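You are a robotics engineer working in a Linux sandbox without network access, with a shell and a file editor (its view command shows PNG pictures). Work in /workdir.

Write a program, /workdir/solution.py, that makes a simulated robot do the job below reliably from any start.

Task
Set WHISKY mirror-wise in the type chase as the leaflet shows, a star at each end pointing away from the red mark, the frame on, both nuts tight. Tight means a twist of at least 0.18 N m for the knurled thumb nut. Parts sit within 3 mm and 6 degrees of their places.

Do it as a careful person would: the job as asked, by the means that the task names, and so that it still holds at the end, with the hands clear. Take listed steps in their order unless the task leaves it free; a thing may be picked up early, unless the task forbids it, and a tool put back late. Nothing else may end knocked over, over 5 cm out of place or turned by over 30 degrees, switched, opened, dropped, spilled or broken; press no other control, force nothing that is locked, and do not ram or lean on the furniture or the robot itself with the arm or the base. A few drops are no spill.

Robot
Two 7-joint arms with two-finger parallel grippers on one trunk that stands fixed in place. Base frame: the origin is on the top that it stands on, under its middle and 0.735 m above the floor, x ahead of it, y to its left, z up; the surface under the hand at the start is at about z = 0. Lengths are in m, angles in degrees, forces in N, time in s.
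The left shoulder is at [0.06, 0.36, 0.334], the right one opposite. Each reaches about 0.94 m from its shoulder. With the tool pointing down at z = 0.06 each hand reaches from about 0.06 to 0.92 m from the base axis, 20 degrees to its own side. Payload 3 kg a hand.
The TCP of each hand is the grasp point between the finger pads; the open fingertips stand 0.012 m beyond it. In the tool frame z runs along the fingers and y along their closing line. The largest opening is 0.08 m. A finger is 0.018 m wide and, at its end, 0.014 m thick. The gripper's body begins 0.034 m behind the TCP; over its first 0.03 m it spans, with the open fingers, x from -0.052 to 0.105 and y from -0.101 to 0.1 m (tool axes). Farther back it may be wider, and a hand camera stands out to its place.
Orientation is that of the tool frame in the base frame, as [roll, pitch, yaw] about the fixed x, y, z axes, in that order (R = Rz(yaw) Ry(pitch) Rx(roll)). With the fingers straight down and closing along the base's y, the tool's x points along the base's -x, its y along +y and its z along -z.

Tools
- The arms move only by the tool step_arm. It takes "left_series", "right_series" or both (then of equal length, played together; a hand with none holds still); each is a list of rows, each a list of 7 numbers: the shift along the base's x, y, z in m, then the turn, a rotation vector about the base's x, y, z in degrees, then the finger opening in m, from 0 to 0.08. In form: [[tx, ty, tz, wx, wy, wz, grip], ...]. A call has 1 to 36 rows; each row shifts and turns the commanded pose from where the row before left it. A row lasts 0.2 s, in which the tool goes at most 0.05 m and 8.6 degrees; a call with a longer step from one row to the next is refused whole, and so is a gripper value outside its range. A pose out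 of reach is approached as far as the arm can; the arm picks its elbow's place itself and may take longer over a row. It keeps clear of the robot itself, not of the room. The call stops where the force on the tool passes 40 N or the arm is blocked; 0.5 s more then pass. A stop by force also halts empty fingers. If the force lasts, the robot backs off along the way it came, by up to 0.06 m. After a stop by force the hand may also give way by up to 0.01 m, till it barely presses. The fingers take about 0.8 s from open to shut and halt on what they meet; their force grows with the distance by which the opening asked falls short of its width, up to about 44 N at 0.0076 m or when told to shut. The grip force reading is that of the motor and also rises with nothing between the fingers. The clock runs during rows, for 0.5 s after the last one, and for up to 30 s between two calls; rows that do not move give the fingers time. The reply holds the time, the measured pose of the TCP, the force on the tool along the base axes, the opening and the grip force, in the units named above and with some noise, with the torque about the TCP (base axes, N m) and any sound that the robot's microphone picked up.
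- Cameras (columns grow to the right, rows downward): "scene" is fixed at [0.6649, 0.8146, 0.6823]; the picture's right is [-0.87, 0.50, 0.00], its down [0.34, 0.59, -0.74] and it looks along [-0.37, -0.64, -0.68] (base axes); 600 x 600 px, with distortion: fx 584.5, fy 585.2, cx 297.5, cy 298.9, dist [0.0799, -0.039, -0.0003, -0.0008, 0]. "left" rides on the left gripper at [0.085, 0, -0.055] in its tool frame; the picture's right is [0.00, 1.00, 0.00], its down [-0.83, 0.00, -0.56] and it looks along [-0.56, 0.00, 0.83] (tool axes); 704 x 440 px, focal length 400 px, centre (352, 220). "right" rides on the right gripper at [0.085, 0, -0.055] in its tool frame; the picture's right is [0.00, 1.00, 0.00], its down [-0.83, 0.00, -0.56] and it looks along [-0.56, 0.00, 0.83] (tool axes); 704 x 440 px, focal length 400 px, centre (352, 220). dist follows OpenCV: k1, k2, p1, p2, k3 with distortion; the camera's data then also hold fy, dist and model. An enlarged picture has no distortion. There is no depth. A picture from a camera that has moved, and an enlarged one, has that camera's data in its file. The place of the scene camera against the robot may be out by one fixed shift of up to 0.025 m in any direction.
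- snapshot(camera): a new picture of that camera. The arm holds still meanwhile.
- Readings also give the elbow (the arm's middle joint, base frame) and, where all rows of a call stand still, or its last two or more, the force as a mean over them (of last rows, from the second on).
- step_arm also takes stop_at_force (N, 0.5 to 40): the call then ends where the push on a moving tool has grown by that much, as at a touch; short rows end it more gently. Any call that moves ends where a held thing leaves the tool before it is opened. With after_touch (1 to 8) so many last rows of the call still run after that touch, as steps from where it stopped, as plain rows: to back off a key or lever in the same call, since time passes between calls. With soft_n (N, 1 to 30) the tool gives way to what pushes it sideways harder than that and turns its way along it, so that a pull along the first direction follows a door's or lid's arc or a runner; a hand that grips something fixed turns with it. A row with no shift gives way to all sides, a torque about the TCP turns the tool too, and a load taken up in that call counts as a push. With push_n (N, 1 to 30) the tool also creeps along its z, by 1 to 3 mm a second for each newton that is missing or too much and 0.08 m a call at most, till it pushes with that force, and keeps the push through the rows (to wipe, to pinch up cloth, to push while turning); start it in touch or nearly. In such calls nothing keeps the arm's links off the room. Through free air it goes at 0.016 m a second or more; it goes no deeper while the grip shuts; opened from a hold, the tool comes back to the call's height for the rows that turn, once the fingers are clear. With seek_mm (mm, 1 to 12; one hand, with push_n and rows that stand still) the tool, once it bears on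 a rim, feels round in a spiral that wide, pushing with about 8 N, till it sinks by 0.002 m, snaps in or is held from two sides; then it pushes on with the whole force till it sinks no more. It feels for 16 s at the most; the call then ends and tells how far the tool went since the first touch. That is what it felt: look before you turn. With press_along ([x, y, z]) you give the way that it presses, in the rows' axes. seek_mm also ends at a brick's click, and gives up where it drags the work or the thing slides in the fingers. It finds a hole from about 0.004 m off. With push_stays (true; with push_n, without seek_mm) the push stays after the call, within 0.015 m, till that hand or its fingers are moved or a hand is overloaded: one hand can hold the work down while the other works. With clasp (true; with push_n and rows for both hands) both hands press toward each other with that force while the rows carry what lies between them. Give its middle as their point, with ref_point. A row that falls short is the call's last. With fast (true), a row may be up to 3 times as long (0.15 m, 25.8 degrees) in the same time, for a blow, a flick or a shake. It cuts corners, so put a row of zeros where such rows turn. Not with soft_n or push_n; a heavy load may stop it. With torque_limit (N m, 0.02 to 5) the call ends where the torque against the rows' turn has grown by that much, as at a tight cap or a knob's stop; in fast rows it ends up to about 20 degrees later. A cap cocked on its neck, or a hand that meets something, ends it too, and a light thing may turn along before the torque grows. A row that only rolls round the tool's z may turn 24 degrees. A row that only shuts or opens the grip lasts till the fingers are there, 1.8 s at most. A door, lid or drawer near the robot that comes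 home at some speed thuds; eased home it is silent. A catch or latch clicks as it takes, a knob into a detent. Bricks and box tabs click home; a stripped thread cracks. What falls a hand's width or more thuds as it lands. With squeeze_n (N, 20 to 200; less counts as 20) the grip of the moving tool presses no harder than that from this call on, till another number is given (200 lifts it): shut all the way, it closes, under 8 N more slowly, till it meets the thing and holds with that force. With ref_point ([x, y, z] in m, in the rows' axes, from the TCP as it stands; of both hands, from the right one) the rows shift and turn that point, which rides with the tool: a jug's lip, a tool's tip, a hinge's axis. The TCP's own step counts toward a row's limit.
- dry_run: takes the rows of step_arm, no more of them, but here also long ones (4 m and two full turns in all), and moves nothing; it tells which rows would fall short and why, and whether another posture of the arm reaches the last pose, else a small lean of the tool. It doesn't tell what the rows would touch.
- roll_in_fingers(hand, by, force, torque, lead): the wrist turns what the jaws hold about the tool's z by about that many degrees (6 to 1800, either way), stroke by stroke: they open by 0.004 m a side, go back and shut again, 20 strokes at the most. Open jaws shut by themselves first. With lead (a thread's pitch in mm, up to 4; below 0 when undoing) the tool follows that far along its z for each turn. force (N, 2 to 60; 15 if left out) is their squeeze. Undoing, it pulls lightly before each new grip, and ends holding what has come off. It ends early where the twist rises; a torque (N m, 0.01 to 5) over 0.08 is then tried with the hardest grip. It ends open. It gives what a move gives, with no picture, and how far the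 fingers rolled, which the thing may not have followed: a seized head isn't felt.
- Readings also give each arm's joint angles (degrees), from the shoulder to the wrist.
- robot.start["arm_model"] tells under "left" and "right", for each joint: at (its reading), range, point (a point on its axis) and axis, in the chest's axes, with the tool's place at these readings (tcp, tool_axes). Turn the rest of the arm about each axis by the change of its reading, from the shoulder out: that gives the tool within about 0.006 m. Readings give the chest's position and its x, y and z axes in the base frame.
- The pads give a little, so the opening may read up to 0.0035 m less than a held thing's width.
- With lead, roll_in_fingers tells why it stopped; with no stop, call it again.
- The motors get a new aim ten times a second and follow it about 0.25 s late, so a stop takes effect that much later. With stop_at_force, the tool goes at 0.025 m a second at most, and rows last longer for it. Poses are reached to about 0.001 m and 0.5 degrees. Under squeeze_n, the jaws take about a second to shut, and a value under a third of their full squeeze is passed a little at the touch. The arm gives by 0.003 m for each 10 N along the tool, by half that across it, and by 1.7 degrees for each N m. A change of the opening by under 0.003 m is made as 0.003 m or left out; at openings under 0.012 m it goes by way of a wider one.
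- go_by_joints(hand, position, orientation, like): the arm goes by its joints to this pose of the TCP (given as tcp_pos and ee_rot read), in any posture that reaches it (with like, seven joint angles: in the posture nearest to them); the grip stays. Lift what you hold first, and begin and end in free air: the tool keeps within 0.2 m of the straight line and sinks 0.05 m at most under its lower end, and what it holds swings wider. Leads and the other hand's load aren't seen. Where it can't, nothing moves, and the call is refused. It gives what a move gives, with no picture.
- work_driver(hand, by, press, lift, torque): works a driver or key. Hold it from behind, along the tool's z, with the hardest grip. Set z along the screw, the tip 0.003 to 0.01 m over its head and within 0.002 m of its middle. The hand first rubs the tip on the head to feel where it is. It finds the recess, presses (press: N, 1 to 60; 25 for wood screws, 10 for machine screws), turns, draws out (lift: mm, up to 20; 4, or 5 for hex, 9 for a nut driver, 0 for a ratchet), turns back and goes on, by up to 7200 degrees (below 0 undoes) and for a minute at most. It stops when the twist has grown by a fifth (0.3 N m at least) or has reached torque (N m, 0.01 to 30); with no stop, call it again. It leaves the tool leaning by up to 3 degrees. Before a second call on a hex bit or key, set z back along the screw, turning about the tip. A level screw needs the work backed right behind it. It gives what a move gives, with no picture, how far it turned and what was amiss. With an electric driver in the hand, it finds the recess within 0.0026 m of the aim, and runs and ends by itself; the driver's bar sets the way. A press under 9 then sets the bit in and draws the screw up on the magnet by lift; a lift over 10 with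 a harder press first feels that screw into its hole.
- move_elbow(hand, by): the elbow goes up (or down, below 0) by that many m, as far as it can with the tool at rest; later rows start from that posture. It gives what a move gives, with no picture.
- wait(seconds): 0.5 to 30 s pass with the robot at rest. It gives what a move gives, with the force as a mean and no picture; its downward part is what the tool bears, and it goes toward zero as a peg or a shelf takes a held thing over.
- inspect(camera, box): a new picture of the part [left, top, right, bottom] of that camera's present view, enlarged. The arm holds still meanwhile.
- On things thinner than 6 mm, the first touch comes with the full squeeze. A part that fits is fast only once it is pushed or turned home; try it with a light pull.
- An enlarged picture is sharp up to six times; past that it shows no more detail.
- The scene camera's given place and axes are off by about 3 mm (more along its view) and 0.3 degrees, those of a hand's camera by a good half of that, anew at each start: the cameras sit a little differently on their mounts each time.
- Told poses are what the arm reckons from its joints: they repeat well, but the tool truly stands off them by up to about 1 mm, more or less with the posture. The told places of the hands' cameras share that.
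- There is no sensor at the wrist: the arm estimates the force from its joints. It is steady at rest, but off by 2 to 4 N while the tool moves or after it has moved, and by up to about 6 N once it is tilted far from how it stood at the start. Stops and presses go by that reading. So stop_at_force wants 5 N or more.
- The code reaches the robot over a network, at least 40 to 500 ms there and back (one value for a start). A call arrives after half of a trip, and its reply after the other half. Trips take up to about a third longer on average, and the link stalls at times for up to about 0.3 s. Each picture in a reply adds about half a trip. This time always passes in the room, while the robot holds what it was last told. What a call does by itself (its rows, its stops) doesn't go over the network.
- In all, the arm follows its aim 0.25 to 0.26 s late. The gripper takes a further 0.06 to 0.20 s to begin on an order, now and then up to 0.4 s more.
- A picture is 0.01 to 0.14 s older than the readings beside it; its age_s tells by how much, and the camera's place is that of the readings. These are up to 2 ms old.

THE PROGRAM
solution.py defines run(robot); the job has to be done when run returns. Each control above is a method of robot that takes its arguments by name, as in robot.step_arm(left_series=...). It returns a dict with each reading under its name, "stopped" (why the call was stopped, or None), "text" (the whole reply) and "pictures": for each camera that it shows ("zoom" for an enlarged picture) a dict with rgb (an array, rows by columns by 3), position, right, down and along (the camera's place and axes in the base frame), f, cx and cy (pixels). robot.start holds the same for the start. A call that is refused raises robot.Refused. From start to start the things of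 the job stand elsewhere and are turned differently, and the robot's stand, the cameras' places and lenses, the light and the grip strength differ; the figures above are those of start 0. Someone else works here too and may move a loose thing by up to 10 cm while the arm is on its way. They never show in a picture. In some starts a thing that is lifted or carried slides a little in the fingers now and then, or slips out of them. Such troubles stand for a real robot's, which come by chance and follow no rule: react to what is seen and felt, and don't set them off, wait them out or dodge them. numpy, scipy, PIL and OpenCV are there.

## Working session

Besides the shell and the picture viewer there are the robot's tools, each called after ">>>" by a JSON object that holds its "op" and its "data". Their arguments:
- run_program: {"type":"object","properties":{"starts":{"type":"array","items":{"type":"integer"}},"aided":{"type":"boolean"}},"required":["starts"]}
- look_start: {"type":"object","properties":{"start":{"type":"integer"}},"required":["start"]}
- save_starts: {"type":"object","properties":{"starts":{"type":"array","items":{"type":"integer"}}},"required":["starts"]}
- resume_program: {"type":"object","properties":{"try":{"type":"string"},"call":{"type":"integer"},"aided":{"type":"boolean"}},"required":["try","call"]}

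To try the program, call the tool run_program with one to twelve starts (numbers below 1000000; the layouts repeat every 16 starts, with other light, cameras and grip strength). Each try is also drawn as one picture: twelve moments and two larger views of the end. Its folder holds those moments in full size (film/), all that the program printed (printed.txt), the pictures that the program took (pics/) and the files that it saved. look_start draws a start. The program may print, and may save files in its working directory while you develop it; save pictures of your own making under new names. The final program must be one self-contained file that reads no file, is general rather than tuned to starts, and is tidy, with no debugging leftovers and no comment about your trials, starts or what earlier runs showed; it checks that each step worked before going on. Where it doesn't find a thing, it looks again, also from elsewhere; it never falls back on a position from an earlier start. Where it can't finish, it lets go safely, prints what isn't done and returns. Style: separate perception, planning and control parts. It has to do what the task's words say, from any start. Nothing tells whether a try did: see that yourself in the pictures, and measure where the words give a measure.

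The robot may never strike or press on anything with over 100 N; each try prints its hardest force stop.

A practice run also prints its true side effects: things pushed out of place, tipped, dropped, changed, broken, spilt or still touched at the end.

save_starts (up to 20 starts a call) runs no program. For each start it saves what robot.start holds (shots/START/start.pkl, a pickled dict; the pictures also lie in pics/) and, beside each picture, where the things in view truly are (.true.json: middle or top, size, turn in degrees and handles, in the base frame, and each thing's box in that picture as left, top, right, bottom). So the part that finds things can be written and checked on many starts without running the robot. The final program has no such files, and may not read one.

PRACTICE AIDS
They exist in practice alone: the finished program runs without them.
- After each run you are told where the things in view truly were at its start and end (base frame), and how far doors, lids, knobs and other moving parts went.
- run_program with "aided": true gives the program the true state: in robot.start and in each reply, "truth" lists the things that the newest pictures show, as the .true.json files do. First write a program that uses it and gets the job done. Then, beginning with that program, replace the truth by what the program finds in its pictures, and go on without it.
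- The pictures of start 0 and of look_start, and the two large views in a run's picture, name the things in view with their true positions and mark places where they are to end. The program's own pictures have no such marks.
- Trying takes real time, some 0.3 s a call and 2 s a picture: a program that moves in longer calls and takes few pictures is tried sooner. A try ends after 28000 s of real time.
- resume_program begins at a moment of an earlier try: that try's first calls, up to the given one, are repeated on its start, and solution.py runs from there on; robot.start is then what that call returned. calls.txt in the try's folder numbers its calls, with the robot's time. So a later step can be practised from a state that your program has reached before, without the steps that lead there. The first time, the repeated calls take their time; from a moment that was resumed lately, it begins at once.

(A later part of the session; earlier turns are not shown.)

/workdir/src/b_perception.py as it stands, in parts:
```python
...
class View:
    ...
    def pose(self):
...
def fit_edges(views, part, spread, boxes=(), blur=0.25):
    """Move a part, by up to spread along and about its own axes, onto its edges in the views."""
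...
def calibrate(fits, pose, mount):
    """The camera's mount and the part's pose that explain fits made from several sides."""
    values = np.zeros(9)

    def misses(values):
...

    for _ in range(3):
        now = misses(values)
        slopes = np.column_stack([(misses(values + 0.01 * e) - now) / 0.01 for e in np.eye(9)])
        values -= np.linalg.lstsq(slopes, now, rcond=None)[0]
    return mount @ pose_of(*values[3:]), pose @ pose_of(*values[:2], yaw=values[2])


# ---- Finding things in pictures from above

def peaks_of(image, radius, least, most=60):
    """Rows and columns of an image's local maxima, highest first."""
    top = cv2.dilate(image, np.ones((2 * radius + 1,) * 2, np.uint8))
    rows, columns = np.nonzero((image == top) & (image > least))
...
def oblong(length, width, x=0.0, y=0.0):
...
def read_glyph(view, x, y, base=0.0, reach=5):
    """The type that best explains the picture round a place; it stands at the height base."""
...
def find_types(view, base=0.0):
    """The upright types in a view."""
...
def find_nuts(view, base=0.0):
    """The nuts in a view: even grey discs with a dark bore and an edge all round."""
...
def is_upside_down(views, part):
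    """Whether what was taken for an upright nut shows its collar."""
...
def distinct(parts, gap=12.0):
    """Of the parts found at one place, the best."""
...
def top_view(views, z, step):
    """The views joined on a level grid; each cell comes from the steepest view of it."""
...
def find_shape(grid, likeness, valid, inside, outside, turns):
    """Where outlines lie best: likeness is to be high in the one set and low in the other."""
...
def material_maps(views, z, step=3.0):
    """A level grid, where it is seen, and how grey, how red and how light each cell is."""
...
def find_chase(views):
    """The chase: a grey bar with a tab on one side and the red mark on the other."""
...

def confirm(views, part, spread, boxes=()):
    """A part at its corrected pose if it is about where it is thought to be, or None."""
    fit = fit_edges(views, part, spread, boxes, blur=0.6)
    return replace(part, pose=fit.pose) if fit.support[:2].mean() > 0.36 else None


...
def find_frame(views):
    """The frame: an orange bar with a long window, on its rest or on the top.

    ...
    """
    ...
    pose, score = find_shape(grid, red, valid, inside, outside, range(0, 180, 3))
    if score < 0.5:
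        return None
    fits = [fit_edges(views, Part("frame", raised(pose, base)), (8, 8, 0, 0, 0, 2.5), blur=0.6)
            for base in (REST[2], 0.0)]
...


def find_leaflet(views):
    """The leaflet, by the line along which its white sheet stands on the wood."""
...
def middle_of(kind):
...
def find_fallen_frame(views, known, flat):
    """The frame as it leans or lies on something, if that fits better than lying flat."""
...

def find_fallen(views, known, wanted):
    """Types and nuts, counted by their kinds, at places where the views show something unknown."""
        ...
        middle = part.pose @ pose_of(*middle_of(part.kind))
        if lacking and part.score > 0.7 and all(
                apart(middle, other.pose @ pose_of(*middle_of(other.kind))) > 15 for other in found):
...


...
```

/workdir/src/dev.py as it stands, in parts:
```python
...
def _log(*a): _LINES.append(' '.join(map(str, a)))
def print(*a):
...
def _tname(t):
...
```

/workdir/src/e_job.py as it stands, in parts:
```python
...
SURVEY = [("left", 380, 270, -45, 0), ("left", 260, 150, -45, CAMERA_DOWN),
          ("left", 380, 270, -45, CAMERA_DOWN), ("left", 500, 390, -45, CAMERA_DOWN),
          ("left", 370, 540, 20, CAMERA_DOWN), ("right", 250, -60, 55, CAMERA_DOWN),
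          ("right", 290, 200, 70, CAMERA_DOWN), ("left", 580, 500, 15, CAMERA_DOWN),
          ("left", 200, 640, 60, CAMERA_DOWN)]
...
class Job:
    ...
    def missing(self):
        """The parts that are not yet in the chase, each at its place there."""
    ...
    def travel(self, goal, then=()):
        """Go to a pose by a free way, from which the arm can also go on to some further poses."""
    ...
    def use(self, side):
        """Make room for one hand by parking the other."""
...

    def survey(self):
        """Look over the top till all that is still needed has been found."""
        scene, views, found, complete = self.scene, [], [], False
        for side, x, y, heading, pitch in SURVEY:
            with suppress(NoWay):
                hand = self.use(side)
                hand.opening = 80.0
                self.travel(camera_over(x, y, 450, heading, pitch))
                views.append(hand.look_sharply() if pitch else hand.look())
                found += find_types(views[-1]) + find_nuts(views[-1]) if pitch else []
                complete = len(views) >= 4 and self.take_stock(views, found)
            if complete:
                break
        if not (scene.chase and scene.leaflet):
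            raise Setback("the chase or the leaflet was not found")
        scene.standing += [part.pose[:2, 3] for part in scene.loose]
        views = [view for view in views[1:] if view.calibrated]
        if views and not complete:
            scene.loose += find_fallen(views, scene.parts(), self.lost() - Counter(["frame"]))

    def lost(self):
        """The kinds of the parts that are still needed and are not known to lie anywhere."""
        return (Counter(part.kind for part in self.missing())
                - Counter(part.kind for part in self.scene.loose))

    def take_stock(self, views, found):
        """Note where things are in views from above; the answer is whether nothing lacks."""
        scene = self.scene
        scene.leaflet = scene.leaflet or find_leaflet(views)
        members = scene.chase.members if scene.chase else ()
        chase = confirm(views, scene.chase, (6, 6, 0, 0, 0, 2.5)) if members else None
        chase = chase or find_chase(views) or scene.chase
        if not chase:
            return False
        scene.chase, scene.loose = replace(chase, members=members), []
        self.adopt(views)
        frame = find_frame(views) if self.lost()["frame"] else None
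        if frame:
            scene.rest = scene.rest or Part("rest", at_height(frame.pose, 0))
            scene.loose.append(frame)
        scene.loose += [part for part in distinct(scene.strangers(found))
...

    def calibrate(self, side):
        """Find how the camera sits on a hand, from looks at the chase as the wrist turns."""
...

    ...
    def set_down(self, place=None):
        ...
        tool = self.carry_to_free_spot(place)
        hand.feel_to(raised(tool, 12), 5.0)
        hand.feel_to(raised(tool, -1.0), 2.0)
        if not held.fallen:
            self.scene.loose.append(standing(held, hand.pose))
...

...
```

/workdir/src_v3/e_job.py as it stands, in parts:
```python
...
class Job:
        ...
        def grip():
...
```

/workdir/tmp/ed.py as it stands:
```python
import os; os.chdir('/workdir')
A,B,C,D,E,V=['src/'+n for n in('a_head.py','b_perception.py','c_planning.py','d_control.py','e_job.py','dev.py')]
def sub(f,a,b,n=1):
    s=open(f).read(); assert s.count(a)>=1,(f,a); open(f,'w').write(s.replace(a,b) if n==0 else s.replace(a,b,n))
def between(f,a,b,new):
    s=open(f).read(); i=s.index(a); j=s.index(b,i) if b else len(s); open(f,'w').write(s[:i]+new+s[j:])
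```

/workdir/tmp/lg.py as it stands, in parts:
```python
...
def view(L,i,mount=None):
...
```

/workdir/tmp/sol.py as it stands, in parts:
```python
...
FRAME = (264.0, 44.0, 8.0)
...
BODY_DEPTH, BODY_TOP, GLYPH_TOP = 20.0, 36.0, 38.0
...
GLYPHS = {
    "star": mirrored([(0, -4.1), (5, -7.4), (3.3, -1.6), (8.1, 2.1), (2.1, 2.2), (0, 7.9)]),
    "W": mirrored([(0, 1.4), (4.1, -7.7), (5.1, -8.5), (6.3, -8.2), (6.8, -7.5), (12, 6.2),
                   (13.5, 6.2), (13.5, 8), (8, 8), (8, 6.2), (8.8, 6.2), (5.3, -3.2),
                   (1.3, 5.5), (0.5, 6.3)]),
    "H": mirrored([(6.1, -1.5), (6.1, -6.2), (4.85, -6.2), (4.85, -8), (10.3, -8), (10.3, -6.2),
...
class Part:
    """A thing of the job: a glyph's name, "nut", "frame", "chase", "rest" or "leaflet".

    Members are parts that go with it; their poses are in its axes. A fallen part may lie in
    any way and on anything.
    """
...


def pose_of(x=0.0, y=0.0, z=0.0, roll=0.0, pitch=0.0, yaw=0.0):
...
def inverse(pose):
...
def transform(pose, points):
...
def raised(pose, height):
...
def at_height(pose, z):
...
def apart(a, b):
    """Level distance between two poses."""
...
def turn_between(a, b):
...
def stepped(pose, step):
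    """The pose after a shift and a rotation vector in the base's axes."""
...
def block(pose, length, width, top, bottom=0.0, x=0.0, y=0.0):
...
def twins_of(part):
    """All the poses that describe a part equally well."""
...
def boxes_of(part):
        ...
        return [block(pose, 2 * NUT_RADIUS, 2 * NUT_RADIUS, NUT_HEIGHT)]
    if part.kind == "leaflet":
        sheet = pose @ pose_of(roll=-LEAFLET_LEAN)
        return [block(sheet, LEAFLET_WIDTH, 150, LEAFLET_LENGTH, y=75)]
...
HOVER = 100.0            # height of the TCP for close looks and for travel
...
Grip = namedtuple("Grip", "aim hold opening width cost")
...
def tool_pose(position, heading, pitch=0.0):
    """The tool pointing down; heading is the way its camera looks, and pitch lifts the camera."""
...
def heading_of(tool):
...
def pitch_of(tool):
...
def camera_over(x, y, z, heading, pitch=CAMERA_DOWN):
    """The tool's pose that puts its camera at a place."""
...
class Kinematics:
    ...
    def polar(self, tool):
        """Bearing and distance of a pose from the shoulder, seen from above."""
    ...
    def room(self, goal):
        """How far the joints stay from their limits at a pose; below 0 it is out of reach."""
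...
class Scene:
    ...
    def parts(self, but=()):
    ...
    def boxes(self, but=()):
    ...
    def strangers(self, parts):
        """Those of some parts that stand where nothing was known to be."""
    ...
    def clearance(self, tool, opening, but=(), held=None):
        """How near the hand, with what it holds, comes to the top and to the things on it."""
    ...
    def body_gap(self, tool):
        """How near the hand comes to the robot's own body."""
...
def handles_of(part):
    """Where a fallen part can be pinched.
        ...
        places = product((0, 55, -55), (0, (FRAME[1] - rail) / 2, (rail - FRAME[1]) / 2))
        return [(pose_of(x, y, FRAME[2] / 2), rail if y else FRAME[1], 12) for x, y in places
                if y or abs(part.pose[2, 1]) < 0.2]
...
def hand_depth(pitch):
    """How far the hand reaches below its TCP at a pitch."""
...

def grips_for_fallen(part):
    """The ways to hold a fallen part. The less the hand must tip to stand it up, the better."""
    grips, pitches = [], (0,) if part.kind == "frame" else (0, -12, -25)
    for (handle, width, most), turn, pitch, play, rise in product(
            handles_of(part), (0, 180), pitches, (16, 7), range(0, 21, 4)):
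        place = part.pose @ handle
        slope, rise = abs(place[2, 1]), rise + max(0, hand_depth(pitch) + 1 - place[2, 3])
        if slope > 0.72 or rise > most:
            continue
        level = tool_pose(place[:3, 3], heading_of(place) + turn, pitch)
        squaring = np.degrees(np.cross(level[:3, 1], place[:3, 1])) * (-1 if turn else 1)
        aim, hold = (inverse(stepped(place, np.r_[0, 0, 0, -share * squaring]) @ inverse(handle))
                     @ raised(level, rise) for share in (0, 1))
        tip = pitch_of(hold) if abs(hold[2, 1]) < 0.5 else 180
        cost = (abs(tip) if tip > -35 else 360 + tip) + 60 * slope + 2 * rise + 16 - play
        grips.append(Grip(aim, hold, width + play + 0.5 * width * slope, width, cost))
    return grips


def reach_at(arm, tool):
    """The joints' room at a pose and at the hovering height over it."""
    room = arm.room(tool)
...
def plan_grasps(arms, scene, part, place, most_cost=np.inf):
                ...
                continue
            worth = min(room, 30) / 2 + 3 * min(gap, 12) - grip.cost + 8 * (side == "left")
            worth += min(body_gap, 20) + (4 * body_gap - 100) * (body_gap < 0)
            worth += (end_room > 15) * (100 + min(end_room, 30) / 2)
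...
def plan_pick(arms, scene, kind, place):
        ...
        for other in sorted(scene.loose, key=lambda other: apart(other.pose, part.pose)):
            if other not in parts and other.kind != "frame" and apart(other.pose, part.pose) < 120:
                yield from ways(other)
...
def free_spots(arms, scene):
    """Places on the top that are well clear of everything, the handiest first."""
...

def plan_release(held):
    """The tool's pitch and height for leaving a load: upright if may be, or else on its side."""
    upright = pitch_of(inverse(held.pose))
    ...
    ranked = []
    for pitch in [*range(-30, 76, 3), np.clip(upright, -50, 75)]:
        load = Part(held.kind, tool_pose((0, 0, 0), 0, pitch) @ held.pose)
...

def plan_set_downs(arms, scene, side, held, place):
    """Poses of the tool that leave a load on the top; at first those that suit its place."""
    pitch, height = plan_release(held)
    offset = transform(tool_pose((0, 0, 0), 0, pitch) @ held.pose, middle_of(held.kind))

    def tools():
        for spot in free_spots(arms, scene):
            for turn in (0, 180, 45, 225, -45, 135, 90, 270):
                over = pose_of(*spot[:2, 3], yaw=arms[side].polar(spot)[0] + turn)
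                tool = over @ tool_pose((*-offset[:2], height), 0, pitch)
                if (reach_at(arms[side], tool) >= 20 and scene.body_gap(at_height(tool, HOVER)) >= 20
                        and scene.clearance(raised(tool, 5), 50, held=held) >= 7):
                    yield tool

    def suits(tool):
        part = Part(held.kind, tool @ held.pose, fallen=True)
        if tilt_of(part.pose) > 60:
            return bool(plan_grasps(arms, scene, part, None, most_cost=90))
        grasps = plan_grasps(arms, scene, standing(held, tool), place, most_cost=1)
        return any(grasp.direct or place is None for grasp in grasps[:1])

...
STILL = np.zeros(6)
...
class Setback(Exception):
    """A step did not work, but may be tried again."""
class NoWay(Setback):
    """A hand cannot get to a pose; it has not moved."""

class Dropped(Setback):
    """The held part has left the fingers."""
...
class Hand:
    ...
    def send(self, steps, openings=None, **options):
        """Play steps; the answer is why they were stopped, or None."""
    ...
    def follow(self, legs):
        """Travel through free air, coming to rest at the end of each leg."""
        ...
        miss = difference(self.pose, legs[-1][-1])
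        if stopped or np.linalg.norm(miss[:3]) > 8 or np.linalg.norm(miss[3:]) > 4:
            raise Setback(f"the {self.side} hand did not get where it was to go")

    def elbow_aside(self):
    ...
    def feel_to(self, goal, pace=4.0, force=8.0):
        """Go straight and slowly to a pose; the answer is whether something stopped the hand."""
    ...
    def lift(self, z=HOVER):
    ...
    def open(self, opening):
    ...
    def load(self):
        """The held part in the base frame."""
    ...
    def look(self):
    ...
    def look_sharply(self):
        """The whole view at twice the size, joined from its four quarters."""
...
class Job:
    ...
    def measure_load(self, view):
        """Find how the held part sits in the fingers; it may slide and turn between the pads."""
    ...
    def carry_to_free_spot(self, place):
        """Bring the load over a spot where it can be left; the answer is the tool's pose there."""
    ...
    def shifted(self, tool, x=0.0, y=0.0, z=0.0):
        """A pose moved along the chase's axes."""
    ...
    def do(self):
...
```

```bash
cd /workdir && grep -n -B4 "did not get" runs/036_start6/log.txt | cut -c1-330; grep "seen frame\|seen chase" runs/036_start6/log.txt | cut -c1-120 | head -20
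```

```text
215-#233 921s l follow<go_by<travel n8 [329.7 681.8 450.1] h50.2 p-0.2 F[-1.6, -0.9, 0.0] Tz-0.09 w80.2 q[-51, -26, 1, 127, 0, 78, 0]  
216-#234 DRY 17 right hand would fall short: row 14, 15, 16 (row 14: the arm would meet the other arm; short by 0.01 m and 1.0 degrees; another posture of the arm reaches the last pose)
217-#235 DRY 17 right hand would fall short: row 14, 15, 16 (row 14: the arm would meet the other arm; short by 0.021 m and 0.0 degrees; another posture of the arm reaches the last pose)
218-#237 927s r follow<go_by<travel n30 [302.2 329.1 104.1] h23.1 p-0.1 F[1.3, -0.1, 1.3] Tz-0.03 w36.1 q[42, 57, 40, 78, -39, 59, 66]  
219:PRINT Setback: the right hand did not get where it was to go.
--
370-HELD S 89.73659472733748 (75, np.float64(40.081285937418116))
371-#416 view 62 look<set_down<stand f400
372-   fit131 S measure_load<set_down<stand move [-0.28 -0.43 -0.76 -0.    1.49  0.  ] support [0.77 0.75 0.74 0.64 0.74 0.2 ] truth -12.6 14.8 8.9 yaw -61.7 tilt 90
373-#418 1258s r follow<go_by<travel n14 [225.1 207.6 100.7] h-56.0 p63.5 F[3.6, 4.1, 0.8] Tz0.51 w19.8 q[-5, 73, 69, 132, 24, 0, 64] load@chase [222.04 -81.71  68.82  -0.96  27.71 -98.47] stopped in row 12 (right hand): the arm was blocked (forearm on something outside); the commanded pose is now the measured one
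374:PRINT Setback: the right hand did not get where it was to go.
   seen chase 0.88 [ 449.68  290.09    0.     -0.     -0.   -138.  ] truth 0.0 0.1 0.0 yaw 0.0 tilt 0
   seen frame FALLEN 0.81 [544.68 285.03  12.59  -5.02  -0.27  44.43] truth -0.5 0.5 2.6 yaw 0.4 tilt 6
   seen chase 0.88 [ 449.56  290.08    0.     -0.     -0.   -138.  ] truth 0.1 0.0 0.0 yaw -0.0 tilt 0
   seen frame FALLEN 0.78 [546.57 285.77  12.16  -5.85   0.09  48.65] truth -0.2 0.6 2.2 yaw -0.4 tilt 6
   seen chase 0.88 [ 449.52  290.2     0.     -0.     -0.   -138.06] truth 0.1 -0.1 0.0 yaw -0.1 tilt 0
   seen frame FALLEN 0.80 [546.53 285.81  12.43  -5.77   0.11  48.65] truth -0.2 0.5 2.4 yaw -0.4 tilt 6
   seen chase 0.88 [ 449.45  290.25    0.     -0.     -0.   -137.96] truth 0.1 -0.2 0.0 yaw 0.0 tilt 0
   seen chase 0.88 [ 449.64  290.03    0.     -0.     -0.   -137.98] truth 0.1 0.1 0.0 yaw 0.0 tilt 0
   seen chase 0.88 [ 449.65  289.96    0.     -0.     -0.   -137.95] truth 0.1 0.2 0.0 yaw 0.0 tilt 0
   seen chase 0.88 [ 449.52  290.07    0.     -0.     -0.   -137.97] truth 0.2 -0.0 0.0 yaw 0.0 tilt 0
   seen chase 0.88 [ 449.69  290.1     0.     -0.     -0.   -138.02] truth 0.0 0.1 0.0 yaw -0.0 tilt 0
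   seen chase 0.88 [ 449.57  289.9     0.     -0.     -0.   -138.04] truth 0.2 0.2 0.0 yaw -0.0 tilt 0
   seen chase 0.88 [ 449.72  290.03    0.     -0.     -0.   -138.01] truth 0.0 0.2 0.0 yaw -0.0 tilt 0
   seen chase 0.88 [ 449.71  290.2     0.     -0.     -0.   -137.99] truth -0.1 0.0 0.0 yaw 0.0 tilt 0
   seen chase 0.88 [ 449.69  290.01    0.     -0.     -0.   -138.04] truth 0.1 0.2 0.0 yaw -0.0 tilt 0
   seen chase 0.88 [ 449.69  289.96    0.     -0.     -0.   -138.01] truth 0.1 0.2 0.0 yaw -0.0 tilt 0
   seen chase 0.88 [ 449.79  290.17    0.     -0.     -0.   -138.  ] truth -0.1 0.1 0.0 yaw 0.0 tilt 0
   seen chase 0.88 [ 449.57  290.21    0.     -0.     -0.   -137.99] truth 0.0 -0.1 0.0 yaw 0.0 tilt 0
   seen chase 0.88 [ 449.56  290.19    0.     -0.     -0.   -137.98] truth 0.1 -0.1 0.0 yaw 0.0 tilt 0
   seen chase 0.88 [ 449.64  290.11    0.     -0.     -0.   -138.02] truth 0.0 0.0 0.0 yaw -0.0 tilt 0
```

```bash
cd /workdir/tmp && cat > t14.py <<'E'
from t7 import *
L=load('036_start6'); vs=L['views']; F=[i for i,v in enumerate(vs) if v['who'].startswith('look<survey')]; print(F)
i=F[3]; V=[view(L,k) for k in range(i,i+4)]
grid,valid,_,red,_=material_maps(V,22); g,col,_=top_view(V,22,1.5)
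length,width=FRAME[:2]
inside=[oblong(length-4,7,y=s*16.5) for s in(-1,1)]+[oblong(36,width-4,x=s*111) for s in(-1,1)]
outside=[oblong(length,8,y=s*(width/2+9)) for s in(-1,1)]+3*[oblong(8,width,x=s*(length/2+9)) for s in(-1,1)]
p,sc=find_shape(grid,red,valid,inside,outside,range(0,180,3)); print(six(p),sc)
a=np.clip(col[...,::-1],0,255).astype(np.uint8); b=cv2.resize(cv2.cvtColor((red*255).astype(np.uint8),cv2.COLOR_GRAY2BGR),a.shape[1::-1])
im=np.hstack([a,b])[::-1]; cv2.imwrite('o.png',cv2.resize(im,None,fx=1300/im.shape[1],fy=1300/im.shape[1],interpolation=cv2.INTER_AREA))
E
python3 t14.py
```

```text
[0, 9, 17, 27, 35, 43, 53, 64, 72, 82, 91, 99, 108, 116, 125, 133, 142, 150, 160]
[456.6 404.    0.    0.    0.   51. ] 0.6271623969078064
```

View /workdir/tmp/o.png

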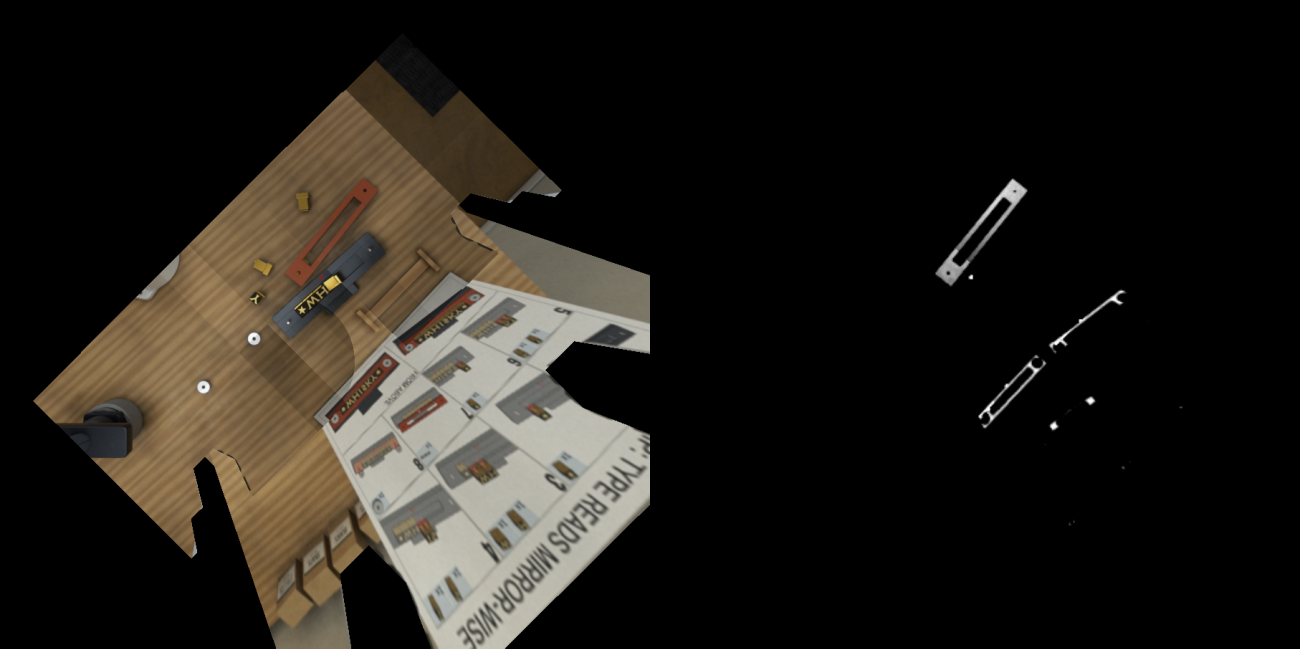

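```bash
cd /workdir && cat > tmp/e8.py <<'E'
from ed import *
between(E,'    def survey(self):','    def calibrate(self','''    def survey(self):
        """Look over the top till all that is still needed has been found."""
        scene, views, found = self.scene, [], []
        for place in SURVEY:
            with suppress(NoWay):
                side, x, y, heading, pitch = place
                hand = self.use(side)
                hand.opening = 80.0
                self.travel(camera_over(x, y, 450, heading, pitch))
                views.append(hand.look_sharply() if pitch else hand.look())
                found += find_types(views[-1]) + find_nuts(views[-1]) if pitch else []
            if len(views) == 4:
                scene.loose = []
            if len(views) == 4 or len(views) > 4 and not (scene.chase and scene.leaflet):
                self.locate_fixtures(views)
            if len(views) >= 4 and scene.chase and scene.leaflet:
                self.take_stock(views, found, 0.7 if place == SURVEY[-1] else 0.8)
                if not self.lost():
                    break
        if not (scene.chase and scene.leaflet):
            raise Setback("the chase or the leaflet was not found")
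        scene.standing += [part.pose[:2, 3] for part in scene.loose if not part.fallen]

    def lost(self):
        """The kinds of the parts that are still needed and are not known to lie anywhere."""
        return (Counter(part.kind for part in self.missing())
                - Counter(part.kind for part in self.scene.loose))

    def locate_fixtures(self, views):
        """Find the leaflet and the chase. The next part may have dropped into its place there."""
        scene = self.scene
        members = scene.chase.members if scene.chase else ()
        chase = confirm(views, scene.chase, (6, 6, 0, 0, 0, 2.5)) if members else None
        chase = chase or find_chase(views)
        scene.leaflet = scene.leaflet or find_leaflet(views)
        if chase:
            scene.chase = chase = replace(chase, members=members)
            for part in self.missing()[:1]:
                part = find_in_place(views, Part(part.kind, chase.pose @ part.pose), scene.boxes())
                if part:
                    chase.members += (Part(part.kind, inverse(chase.pose) @ part.pose),)

    def take_stock(self, views, found, least):
        """Note where the loose parts are. A fallen one needs some least score to be believed."""
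        scene = self.scene
        sharp = [view for view in views[1:] if view.calibrated]
        scene.loose = [part for part in scene.loose if part.kind == "frame"]
        scene.loose += [part for part in distinct(scene.strangers(found))
                        if not is_upside_down(views, part)]
        frame = find_frame(views) if self.lost()["frame"] else None
        if frame:
            scene.rest = scene.rest or Part("rest", at_height(frame.pose, 0))
            scene.loose.append(find_fallen_frame(sharp, scene.parts(), frame) if sharp else frame)
        wanted = self.lost() - Counter(["frame"])
        if sharp and wanted:
            scene.loose += find_fallen(sharp, scene.parts(), wanted, least)

''')
sub(B,"def confirm(views, part, spread, boxes=()):","def confirm(views, part, spread, boxes=(), least=0.36):")
sub(B,".mean() > 0.36 else None\n",'''.mean() > least else None


def find_in_place(views, part, boxes):
    """A part at its corrected pose if it sits about at its place in the chase, or None."""
    if part.kind == "nut":
        return confirm(views, Part("nut", raised(part.pose, 3)), (1, 1, 4, 1, 1, 0), boxes, 0.6)
    if part.kind == "frame":
        return confirm(views, part, (3, 2, 0, 0, 0, 1), boxes, 0.6)
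    for view in views:
        glyph = read_glyph(view, *part.pose[:3, 3], reach=6)
        if (glyph.kind == part.kind and glyph.score > 0.72
                and min(turn_between(pose, part.pose) for pose in twins_of(glyph)) < 10):
            return confirm(views, part, (6, 2, 0, 0, 0, 3), boxes, 0.3)
    return None
''')
sub(B,"def find_fallen(views, known, wanted):","def find_fallen(views, known, wanted, least):")
sub(B,"part.score > 0.7 and all(","part.score > least and all(")
sub(B,"""    if score < 0.5:
        return None
    fits = [fit_edges(views, Part("frame\"""","""    if score < 0.4:
        return None
    fits = [fit_edges(views, Part("frame\"""")
# grips
between(C,"def grips_for_fallen(part):","def reach_at(",'''def grips_for_fallen(part):
    """The ways to hold a fallen part. The less the hand must tip to stand it up, the better."""
    pitches, plays = ((0,), (7,)) if part.kind == "frame" else ((0, -12, -25), (16, 7))
    grips = []
    for (handle, width, most), turn, pitch in product(handles_of(part), (0, 180), pitches):
        place = part.pose @ handle
        slope, least = abs(place[2, 1]), max(0, hand_depth(pitch) + 1 - place[2, 3])
        if slope > 0.72 or least > most:
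            continue
        level = tool_pose(place[:3, 3], heading_of(place) + turn, pitch)
        squaring = np.degrees(np.cross(place[:3, 1], level[:3, 1])) * (-1 if turn else 1)
        squared = stepped(place, np.r_[0, 0, 0, squaring]) @ inverse(handle)
        for play, rise in product(plays, np.linspace(least, most, 1 + int((most - least) / 3))):
            aim, hold = (inverse(pose) @ raised(level, rise) for pose in (part.pose, squared))
            tip = pitch_of(hold) if abs(hold[2, 1]) < 0.5 else 180
            cost = (abs(tip) if tip > -35 else 360 + tip) + 60 * slope + 3 * rise + 16 - play
            grips.append(Grip(aim, hold, width + play + 0.5 * width * slope, width, cost))
    return grips


''')
sub(C,"rail if y else FRAME[1], 12)","rail if y else FRAME[1], 10)")
sub(C,"- grip.cost + 8 * (side == \"left\")","- grip.cost\n            worth += (150 if part.fallen else 8) * (side == \"left\")")
sub(C,'''def plan_release(held):
    """The tool's pitch and height for leaving a load: upright if may be, or else on its side."""''','''def plan_release(held, steepest):
    """The tool's pitch and height for leaving a load: upright if may be, or else on its side."""''')
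sub(C,"[*range(-30, 76, 3), np.clip(upright, -50, 75)]","[*range(-30, steepest + 1, 3), np.clip(upright, -50, steepest)]")
between(C,'def plan_set_downs(','    def suits(tool):','''def plan_set_downs(arms, scene, side, held, place):
    """Poses of the tool that leave a load on the top; at first those that suit its place.

    A hand that tips far over brings its forearm low. Only the left one does so, whose elbow
    stays upright here, and only with its wrist well away from the leaflet.
    """
    pitch, height = plan_release(held, 75 if side == "left" else 48)
    offset = transform(tool_pose((0, 0, 0), 0, pitch) @ held.pose, middle_of(held.kind))

    def tools():
        for spot, turn in product(free_spots(arms, scene), (0, 180, 45, 225, -45, 135, 90, 270)):
            over = pose_of(*spot[:2, 3], yaw=arms[side].polar(spot)[0] + turn)
            tool = over @ tool_pose((*-offset[:2], height), 0, pitch)
            wrist = transform(inverse(scene.leaflet.pose) @ tool, (0, 0, -210))
            if ((abs(pitch) < 32 or wrist[1] < -200) and reach_at(arms[side], tool) >= 20
                    and scene.body_gap(at_height(tool, HOVER)) >= 20
                    and scene.clearance(raised(tool, 5), 50, held=held) >= 7):
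                yield tool

''')
sub(C,"most_cost=90))","most_cost=100))")
sub(E,'''        hand.feel_to(raised(tool, 12), 5.0)
        hand.feel_to(raised(tool, -1.0), 2.0)
''','''        force = 8.0 + abs(pitch_of(tool)) / 12    # a tipped hand reads its force less well
        if hand.feel_to(raised(tool, 12), 5.0, force) and hand.feel_to(raised(tool, 12), 2.0, force + 4):
            hand.lift()
            raise Setback("something is in the way on the top")
        hand.feel_to(raised(tool, -1.0), 2.0, force)
''')
sub(D,'''        if stopped or np.linalg.norm(miss[:3]) > 8 or np.linalg.norm(miss[3:]) > 4:
            raise Setback(f"the {self.side} hand did not get where it was to go")
''','''        if stopped:
            raise Setback(f"the {self.side} hand was stopped on its way")
        if np.linalg.norm(miss[:3]) > 8 or np.linalg.norm(miss[3:]) > 4:
            raise NoWay(f"the {self.side} hand fell short of where it was to go")
''')
sub(D,'"""A hand cannot get to a pose; it has not moved."""','"""A hand cannot get to a pose, but is in free air."""')
E
PYTHONPATH=tmp python3 tmp/e8.py && grep -n "def set_down" -A24 src/e_job.py
```

```text
207:    def set_down(self, place=None):
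208-        """Leave the load on a free spot, from which it can be taken straight to its place."""
209-        hand, held = self.hand, self.hand.held
210-        hand.lift()
211-        with suppress(Setback):
212-            self.measure_load(hand.look())
213-        tool = self.carry_to_free_spot(place)
214-        force = 8.0 + abs(pitch_of(tool)) / 12    # a tipped hand reads its force less well
215-        if hand.feel_to(raised(tool, 12), 5.0, force) and hand.feel_to(raised(tool, 12), 2.0, force + 4):
216-            hand.lift()
217-            raise Setback("something is in the way on the top")
218-        hand.feel_to(raised(tool, -1.0), 2.0, force)
219-        if not held.fallen:
220-            self.scene.loose.append(standing(held, hand.pose))
221-        hand.open(hand.width + 16)
222-        hand.lift()
223-
224-    def take_any(self, kind, place):
225-        """Take a part of some kind, or else one that is in its way.
226-
227-        The answer is whether it can go to the place as it is held.
228-        """
229-        for part, grasp in plan_pick(self.arms, self.scene, kind, place):
230-            with suppress(NoWay):
231-                self.take(part, grasp)
```

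```bash
cd /workdir && cat > tmp/e9.py <<'E'
from ed import *
between(E,"        hand.lift()\n        with suppress(Setback):\n            self.measure_load(hand.look())\n        tool = self.carry","        if not held.fallen:","""        for _ in range(3):
            hand.lift()
            with suppress(Setback):
                self.measure_load(hand.look())
            tool = self.carry_to_free_spot(place)
            force = 8.0 + abs(pitch_of(tool)) / 12    # a tipped hand reads its force less well
            if not (hand.feel_to(raised(tool, 12), 5.0, force)
                    and hand.feel_to(raised(tool, 12), 2.0, force + 4)):
                break
            self.scene.loose.append(Part("unknown", at_height(hand.pose, 0) @ pose_of(roll=180)))
        hand.feel_to(raised(tool, -1.0), 2.0, force)
""")
sub(E,'Part("unknown", at_height(hand.pose, 0) @ pose_of(roll=180))','Part("obstacle", pose_of(*tool[:2, 3]))')
sub(A,'''    if part.kind == "leaflet":
''','''    if part.kind == "obstacle":
        return [block(pose, 60, 60, GLYPH_TOP)]
    if part.kind == "leaflet":
''')
sub(A,'''"nut", "frame", "chase", "rest" or "leaflet".
''','''"nut", "frame", "chase", "rest" or "leaflet".
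    Something that was felt but not seen is an "obstacle".
''')
sub(C,'if other not in parts and other.kind != "frame" and apart(other.pose, part.pose) < 120:','if (other not in parts and other.kind in (*GLYPHS, "nut")\n                    and apart(other.pose, part.pose) < 120):')
E
PYTHONPATH=tmp python3 tmp/e9.py && cat > src/x1.py <<'E'
def experiment(robot):
    job=Job(robot); s=job.scene; st=dict(done=set())
    seed=int(abs(job.hands['left'].pose[0,3]*70+job.hands['right'].pose[1,3]*30)); rnd=np.random.default_rng(seed)
    plan={int(k):m for k,m in zip(rnd.choice(range(1,8),3,replace=False),('top','chase','place'))}; plan[8]=rnd.choice(['way','place']); plan[int(rnd.choice([9,10]))]='top'
    _log('PLAN',plan)
    aim=job.aim
    def aim2(place):
        n=len(s.chase.members); hand=job.hand
        if n not in plan or n in st['done']: return aim(place)
        st['done'].add(n); mode=plan[n]; kind=hand.held.kind
        if mode=='top':
            for spot in free_spots(job.arms,s)[int(rnd.integers(4)):]:
                b=hand.arm.polar(spot)[0]; tool=tool_pose((*spot[:2,3],100),b+rnd.uniform(-150,100),rnd.uniform(35,50)*(1.4 if kind=='nut' else 1)*rnd.choice([-0.7,1]))
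                if hand.arm.room(tool)>8 and s.clearance(tool,50)>15 and hand.arm.polar(spot)[1]>280:
                    try: job.travel(tool); break
                    except NoWay: pass
        elif mode=='chase': hand.follow([[hand.pose,job.shifted(hand.pose,x=rnd.uniform(-40,-10),y=rnd.uniform(-22,5))]])
        elif mode=='way': hand.follow([[hand.pose,job.shifted(hand.pose,x=rnd.uniform(-20,20),y=rnd.uniform(15,60))]])
        elif kind!='frame': hand.follow([[hand.pose,at_height(job.shifted(aim(place),x=-3),rnd.uniform(58,75))]])
        hand.open(hand.width+20); hand.send([STILL]*4); rep=robot.snapshot(camera=hand.side)
        _log('FORCED',mode,kind,[(np.round(np.array(t['centre'])*1e3).tolist(),t['tilt']) for t in rep['truth'] if _tname(t)==kind])
        raise Dropped(f'forced {mode} {kind}')
    job.aim=aim2; job.do()
E
python3 build.py dev x1
```

```text
built 2262 lines
```

>>> {"op": "run_program", "data": {"starts": [0,1,14,15], "aided": true}}

```text
start 0: the program ran to its end; ended at 725 s after 493 calls; force stops 0; side effects: none; picture: runs/037_start0/film.png
truly, at the start (base frame, m): steel type chase middle [0.4, 0.236, 0.022], turned -135.0 degrees; brass star type middle [0.216, 0.296, 0.019], turned -71.0 degrees; brass letter k type middle [0.464, 0.443, 0.019], turned 121.0 degrees; brass letter s type middle [0.276, 0.395, 0.019], turned -97.0 degrees; brass letter i type middle [0.388, 0.353, 0.019], turned -64.0 degrees; brass letter h type middle [0.256, 0.22, 0.019], turned 142.0 degrees; brass letter w type middle [0.305, 0.305, 0.019], turned 180.0 degrees; brass star type middle [0.423, 0.412, 0.019], turned -149.0 degrees; orange clamp frame middle [0.493, 0.205, 0.018], turned -135.0 degrees; knurled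 thumb nut middle [0.314, 0.041, 0.007], turned -155.0 degrees; knurled thumb nut middle [0.209, 0.161, 0.007], turned 80.0 degrees; strap stamp leaflet middle [0.595, 0.035, 0.133], turned -142.0 degrees; frame rest middle [0.493, 0.205, 0.007], turned -135.0 degrees
truly, at the end (base frame, m): steel type chase middle [0.4, 0.236, 0.022], turned -135.0 degrees; brass star type middle [0.339, 0.191, 0.03], turned -135.0 degrees; brass letter y type middle [0.353, 0.275, 0.012], turned 99.0 degrees; brass letter k type middle [0.415, 0.266, 0.03], turned -135.0 degrees; brass letter s type middle [0.401, 0.252, 0.03], turned -135.0 degrees; brass letter i type middle [0.39, 0.241, 0.03], turned 45.0 degrees; brass letter h type middle [0.376, 0.228, 0.03], turned -135.0 degrees; brass letter w type middle [0.357, 0.209, 0.03], turned -135.0 degrees; brass star type middle [0.423, 0.412, 0.019], turned -149.0 degrees; orange clamp frame middle [0.493, 0.205, 0.018], turned -135.0 degrees; knurled thumb nut middle [0.314, 0.041, 0.007], turned -155.0 degrees; knurled thumb nut middle [0.209, 0.161, 0.007], turned 80.0 degrees
Setback: forced place W.
Setback: the H is not where it was.
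Setback: forced chase K.
Setback: forced top Y.
Setback: no Y was found that a hand can take.
Setback: no Y was found that a hand can take.
Setback: no Y was found that a hand can take.
Setback: no Y was found that a hand can take.
Setback: no Y was found that a hand can take.
Setback: no Y was found that a hand can take.
Setback: no Y was found that a hand can take.
Unfinished: too many setbacks; not done: fitting part 7 (Y), fitting part 8 (star), fitting part 9 (frame), fitting part 10 (nut), tightening part 10, fitting part 11 (nut), tightening part 11.

start 1: the program ran to its end; ended at 2886 s after 1870 calls; force stops 0; side effects: none; picture: runs/037_start1/film.png
truly, at the start (base frame, m): steel type chase middle [0.466, 0.295, 0.022], turned -135.0 degrees; brass star type middle [0.276, 0.34, 0.019], turned -99.0 degrees; brass letter y type middle [0.29, 0.236, 0.019], turned -129.0 degrees; brass letter k type middle [0.66, 0.487, 0.019], turned -132.0 degrees; brass letter s type middle [0.381, 0.332, 0.019], turned 126.0 degrees; brass letter i type middle [0.485, 0.523, 0.019], turned 15.0 degrees; brass letter h type middle [0.285, 0.177, 0.019], turned -56.0 degrees; brass letter w type middle [0.405, 0.398, 0.019], turned -29.0 degrees; brass star type middle [0.5, 0.438, 0.019], turned 162.0 degrees; orange clamp frame middle [0.604, 0.272, 0.018], turned -136.0 degrees; knurled thumb nut middle [0.352, 0.174, 0.007], turned -46.0 degrees; knurled thumb nut middle [0.356, 0.109, 0.007], turned -162.0 degrees; strap stamp leaflet middle [0.701, 0.123, 0.133], turned -131.0 degrees; small carton of rivets middle [0.543, -0.178, 0.025], turned -131.0 degrees; small carton of burrs middle [0.488, -0.234, 0.033], turned -136.0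 degrees; frame rest middle [0.604, 0.272, 0.007], turned -136.0 degrees
truly, at the end (base frame, m): steel type chase middle [0.465, 0.295, 0.022], turned -135.0 degrees; brass star type middle [0.405, 0.249, 0.03], turned -135.0 degrees; brass letter y type middle [0.29, 0.236, 0.019], turned -129.0 degrees; brass letter k type middle [0.66, 0.487, 0.019], turned -132.0 degrees; brass letter s type middle [0.401, 0.358, 0.012], turned -90.0 degrees; brass letter i type middle [0.455, 0.3, 0.03], turned -135.0 degrees; brass letter h type middle [0.441, 0.287, 0.03], turned 45.0 degrees; brass letter w type middle [0.423, 0.267, 0.03], turned -135.0 degrees; brass star type middle [0.5, 0.438, 0.019], turned 162.0 degrees; orange clamp frame middle [0.618, 0.259, 0.018], turned -126.0 degrees; knurled thumb nut middle [0.352, 0.174, 0.007], turned -46.0 degrees; knurled thumb nut middle [0.356, 0.109, 0.007], turned -162.0 degrees
Setback: the fingers did not get the W.
Setback: forced place H.
Setback: forced chase S.
Setback: the S could not be taken squarely.
Setback: the S could not be taken squarely.
Setback: the S could not be taken squarely.
Setback: the S could not be taken squarely.
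Setback: the S could not be taken squarely.
Setback: the S could not be taken squarely.
Setback: the S could not be taken squarely.
Unfinished: too many setbacks; not done: fitting part 5 (S), fitting part 6 (K), fitting part 7 (Y), fitting part 8 (star), fitting part 9 (frame), fitting part 10 (nut), tightening part 10, fitting part 11 (nut), tightening part 11.

start 14: the program ran to its end; ended at 3888 s after 2203 calls; force stops 0; side effects: none; picture: runs/037_start14/film.png
truly, at the start (base frame, m): steel type chase middle [0.358, 0.187, 0.022], turned -132.0 degrees; brass star type middle [0.189, 0.172, 0.019], turned -109.0 degrees; brass letter y type middle [0.248, 0.2, 0.019], turned -136.0 degrees; brass letter k type middle [0.466, 0.374, 0.019], turned 15.0 degrees; brass letter s type middle [0.186, 0.092, 0.019], turned -28.0 degrees; brass letter i type middle [0.299, 0.278, 0.019], turned 7.0 degrees; brass letter h type middle [0.096, 0.135, 0.019], turned 62.0 degrees; brass star type middle [0.403, 0.409, 0.019], turned 41.0 degrees; orange clamp frame middle [0.533, 0.19, 0.018], turned -127.0 degrees; knurled thumb nut middle [0.302, -0.051, 0.007], turned -139.0 degrees; knurled thumb nut middle [0.369, -0.034, 0.007], turned 166.0 degrees; strap stamp leaflet middle [0.611, 0.0, 0.133], turned -135.0 degrees; frame rest middle [0.533, 0.19, 0.007], turned -127.0 degrees; small carton of rivets middle [0.437, -0.284, 0.025], turned -131.0 degrees
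truly, at the end (base frame, m): steel type chase middle [0.358, 0.187, 0.022], turned -132.0 degrees; brass star type middle [0.3, 0.139, 0.03], turned -132.0 degrees; brass letter y type middle [0.385, 0.233, 0.03], turned -132.0 degrees; brass letter k type middle [0.371, 0.218, 0.03], turned -132.0 degrees; brass letter s type middle [0.358, 0.204, 0.03], turned 48.0 degrees; brass letter i type middle [0.348, 0.192, 0.03], turned -132.0 degrees; brass letter h type middle [0.335, 0.178, 0.03], turned 48.0 degrees; brass letter w type middle [0.317, 0.158, 0.03], turned -132.0 degrees; brass star type middle [0.265, 0.221, 0.012], turned -110.0 degrees; orange clamp frame middle [0.533, 0.19, 0.018], turned -127.0 degrees; knurled thumb nut middle [0.302, -0.051, 0.007], turned -139.0 degrees; knurled thumb nut middle [0.369, -0.034, 0.007], turned 166.0 degrees
Setback: the W is not where it was.
Setback: forced place W.
Setback: forced chase Y.
Setback: forced top star.
Setback: the star could not be taken squarely.
Setback: the star could not be taken squarely.
Setback: the star could not be taken squarely.
Setback: the star could not be taken squarely.
Setback: the star could not be taken squarely.
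Setback: the star could not be taken squarely.
Setback: the star could not be taken squarely.
Unfinished: too many setbacks; not done: fitting part 8 (star), fitting part 9 (frame), fitting part 10 (nut), tightening part 10, fitting part 11 (nut), tightening part 11.

start 15: the program ran to its end; ended at 1284 s after 899 calls; force stops 0; side effects: none; picture: runs/037_start15/film.png
truly, at the start (base frame, m): steel type chase middle [0.413, 0.268, 0.022], turned -137.0 degrees; brass star type middle [0.246, 0.394, 0.019], turned -18.0 degrees; brass letter y type middle [0.246, 0.239, 0.019], turned 56.0 degrees; brass letter k type middle [0.428, 0.573, 0.019], turned -162.0 degrees; brass letter s type middle [0.303, 0.301, 0.019], turned -32.0 degrees; brass letter i type middle [0.305, 0.377, 0.019], turned 134.0 degrees; brass letter h type middle [0.234, 0.126, 0.019], turned 7.0 degrees; brass letter w type middle [0.355, 0.355, 0.019], turned 4.0 degrees; brass star type middle [0.344, 0.49, 0.019], turned -21.0 degrees; orange clamp frame middle [0.507, 0.224, 0.018], turned -138.0 degrees; knurled thumb nut middle [0.407, 0.079, 0.007], turned -120.0 degrees; knurled thumb nut middle [0.305, 0.095, 0.007], turned 177.0 degrees; strap stamp leaflet middle [0.636, 0.063, 0.133], turned -143.0 degrees; frame rest middle [0.507, 0.224, 0.007], turned -138.0 degrees; small carton of burrs middle [0.417, -0.304, 0.033], turned -136.0 degrees
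truly, at the end (base frame, m): steel type chase middle [0.413, 0.268, 0.022], turned -137.0 degrees; brass star type middle [0.35, 0.225, 0.029], turned -137.0 degrees; brass letter y type middle [0.444, 0.312, 0.03], turned -137.0 degrees; brass letter k type middle [0.429, 0.298, 0.03], turned -137.0 degrees; brass letter s type middle [0.414, 0.285, 0.03], turned 43.0 degrees; brass letter i type middle [0.403, 0.274, 0.03], turned -137.0 degrees; brass letter h type middle [0.389, 0.261, 0.03], turned -137.0 degrees; brass letter w type middle [0.369, 0.242, 0.029], turned -137.0 degrees; brass star type middle [0.46, 0.327, 0.03], turned -137.0 degrees; orange clamp frame middle [0.405, 0.276, 0.027], turned -137.0 degrees; knurled thumb nut middle [0.347, 0.309, 0.007], turned -27.0 degrees; knurled thumb nut middle [0.323, 0.199, 0.037], turned -24.0 degrees; frame rest middle [0.507, 0.224, 0.007], turned -138.0 degrees; strap stamp leaflet middle [0.636, 0.063, 0.133], turned -143.0 degrees
Setback: forced chase H.
Setback: forced top I.
Setback: forced place K.
Setback: forced way frame.
Setback: the fingers met something beside the frame.
Setback: forced top nut.
Setback: no nut was found that a hand can take.
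Setback: no nut was found that a hand can take.
Setback: no nut was found that a hand can take.
Setback: no nut was found that a hand can take.
Setback: no nut was found that a hand can take.
Setback: no nut was found that a hand can take.
Setback: no nut was found that a hand can take.
Unfinished: too many setbacks; not done: fitting part 11 (nut), tightening part 11.
```

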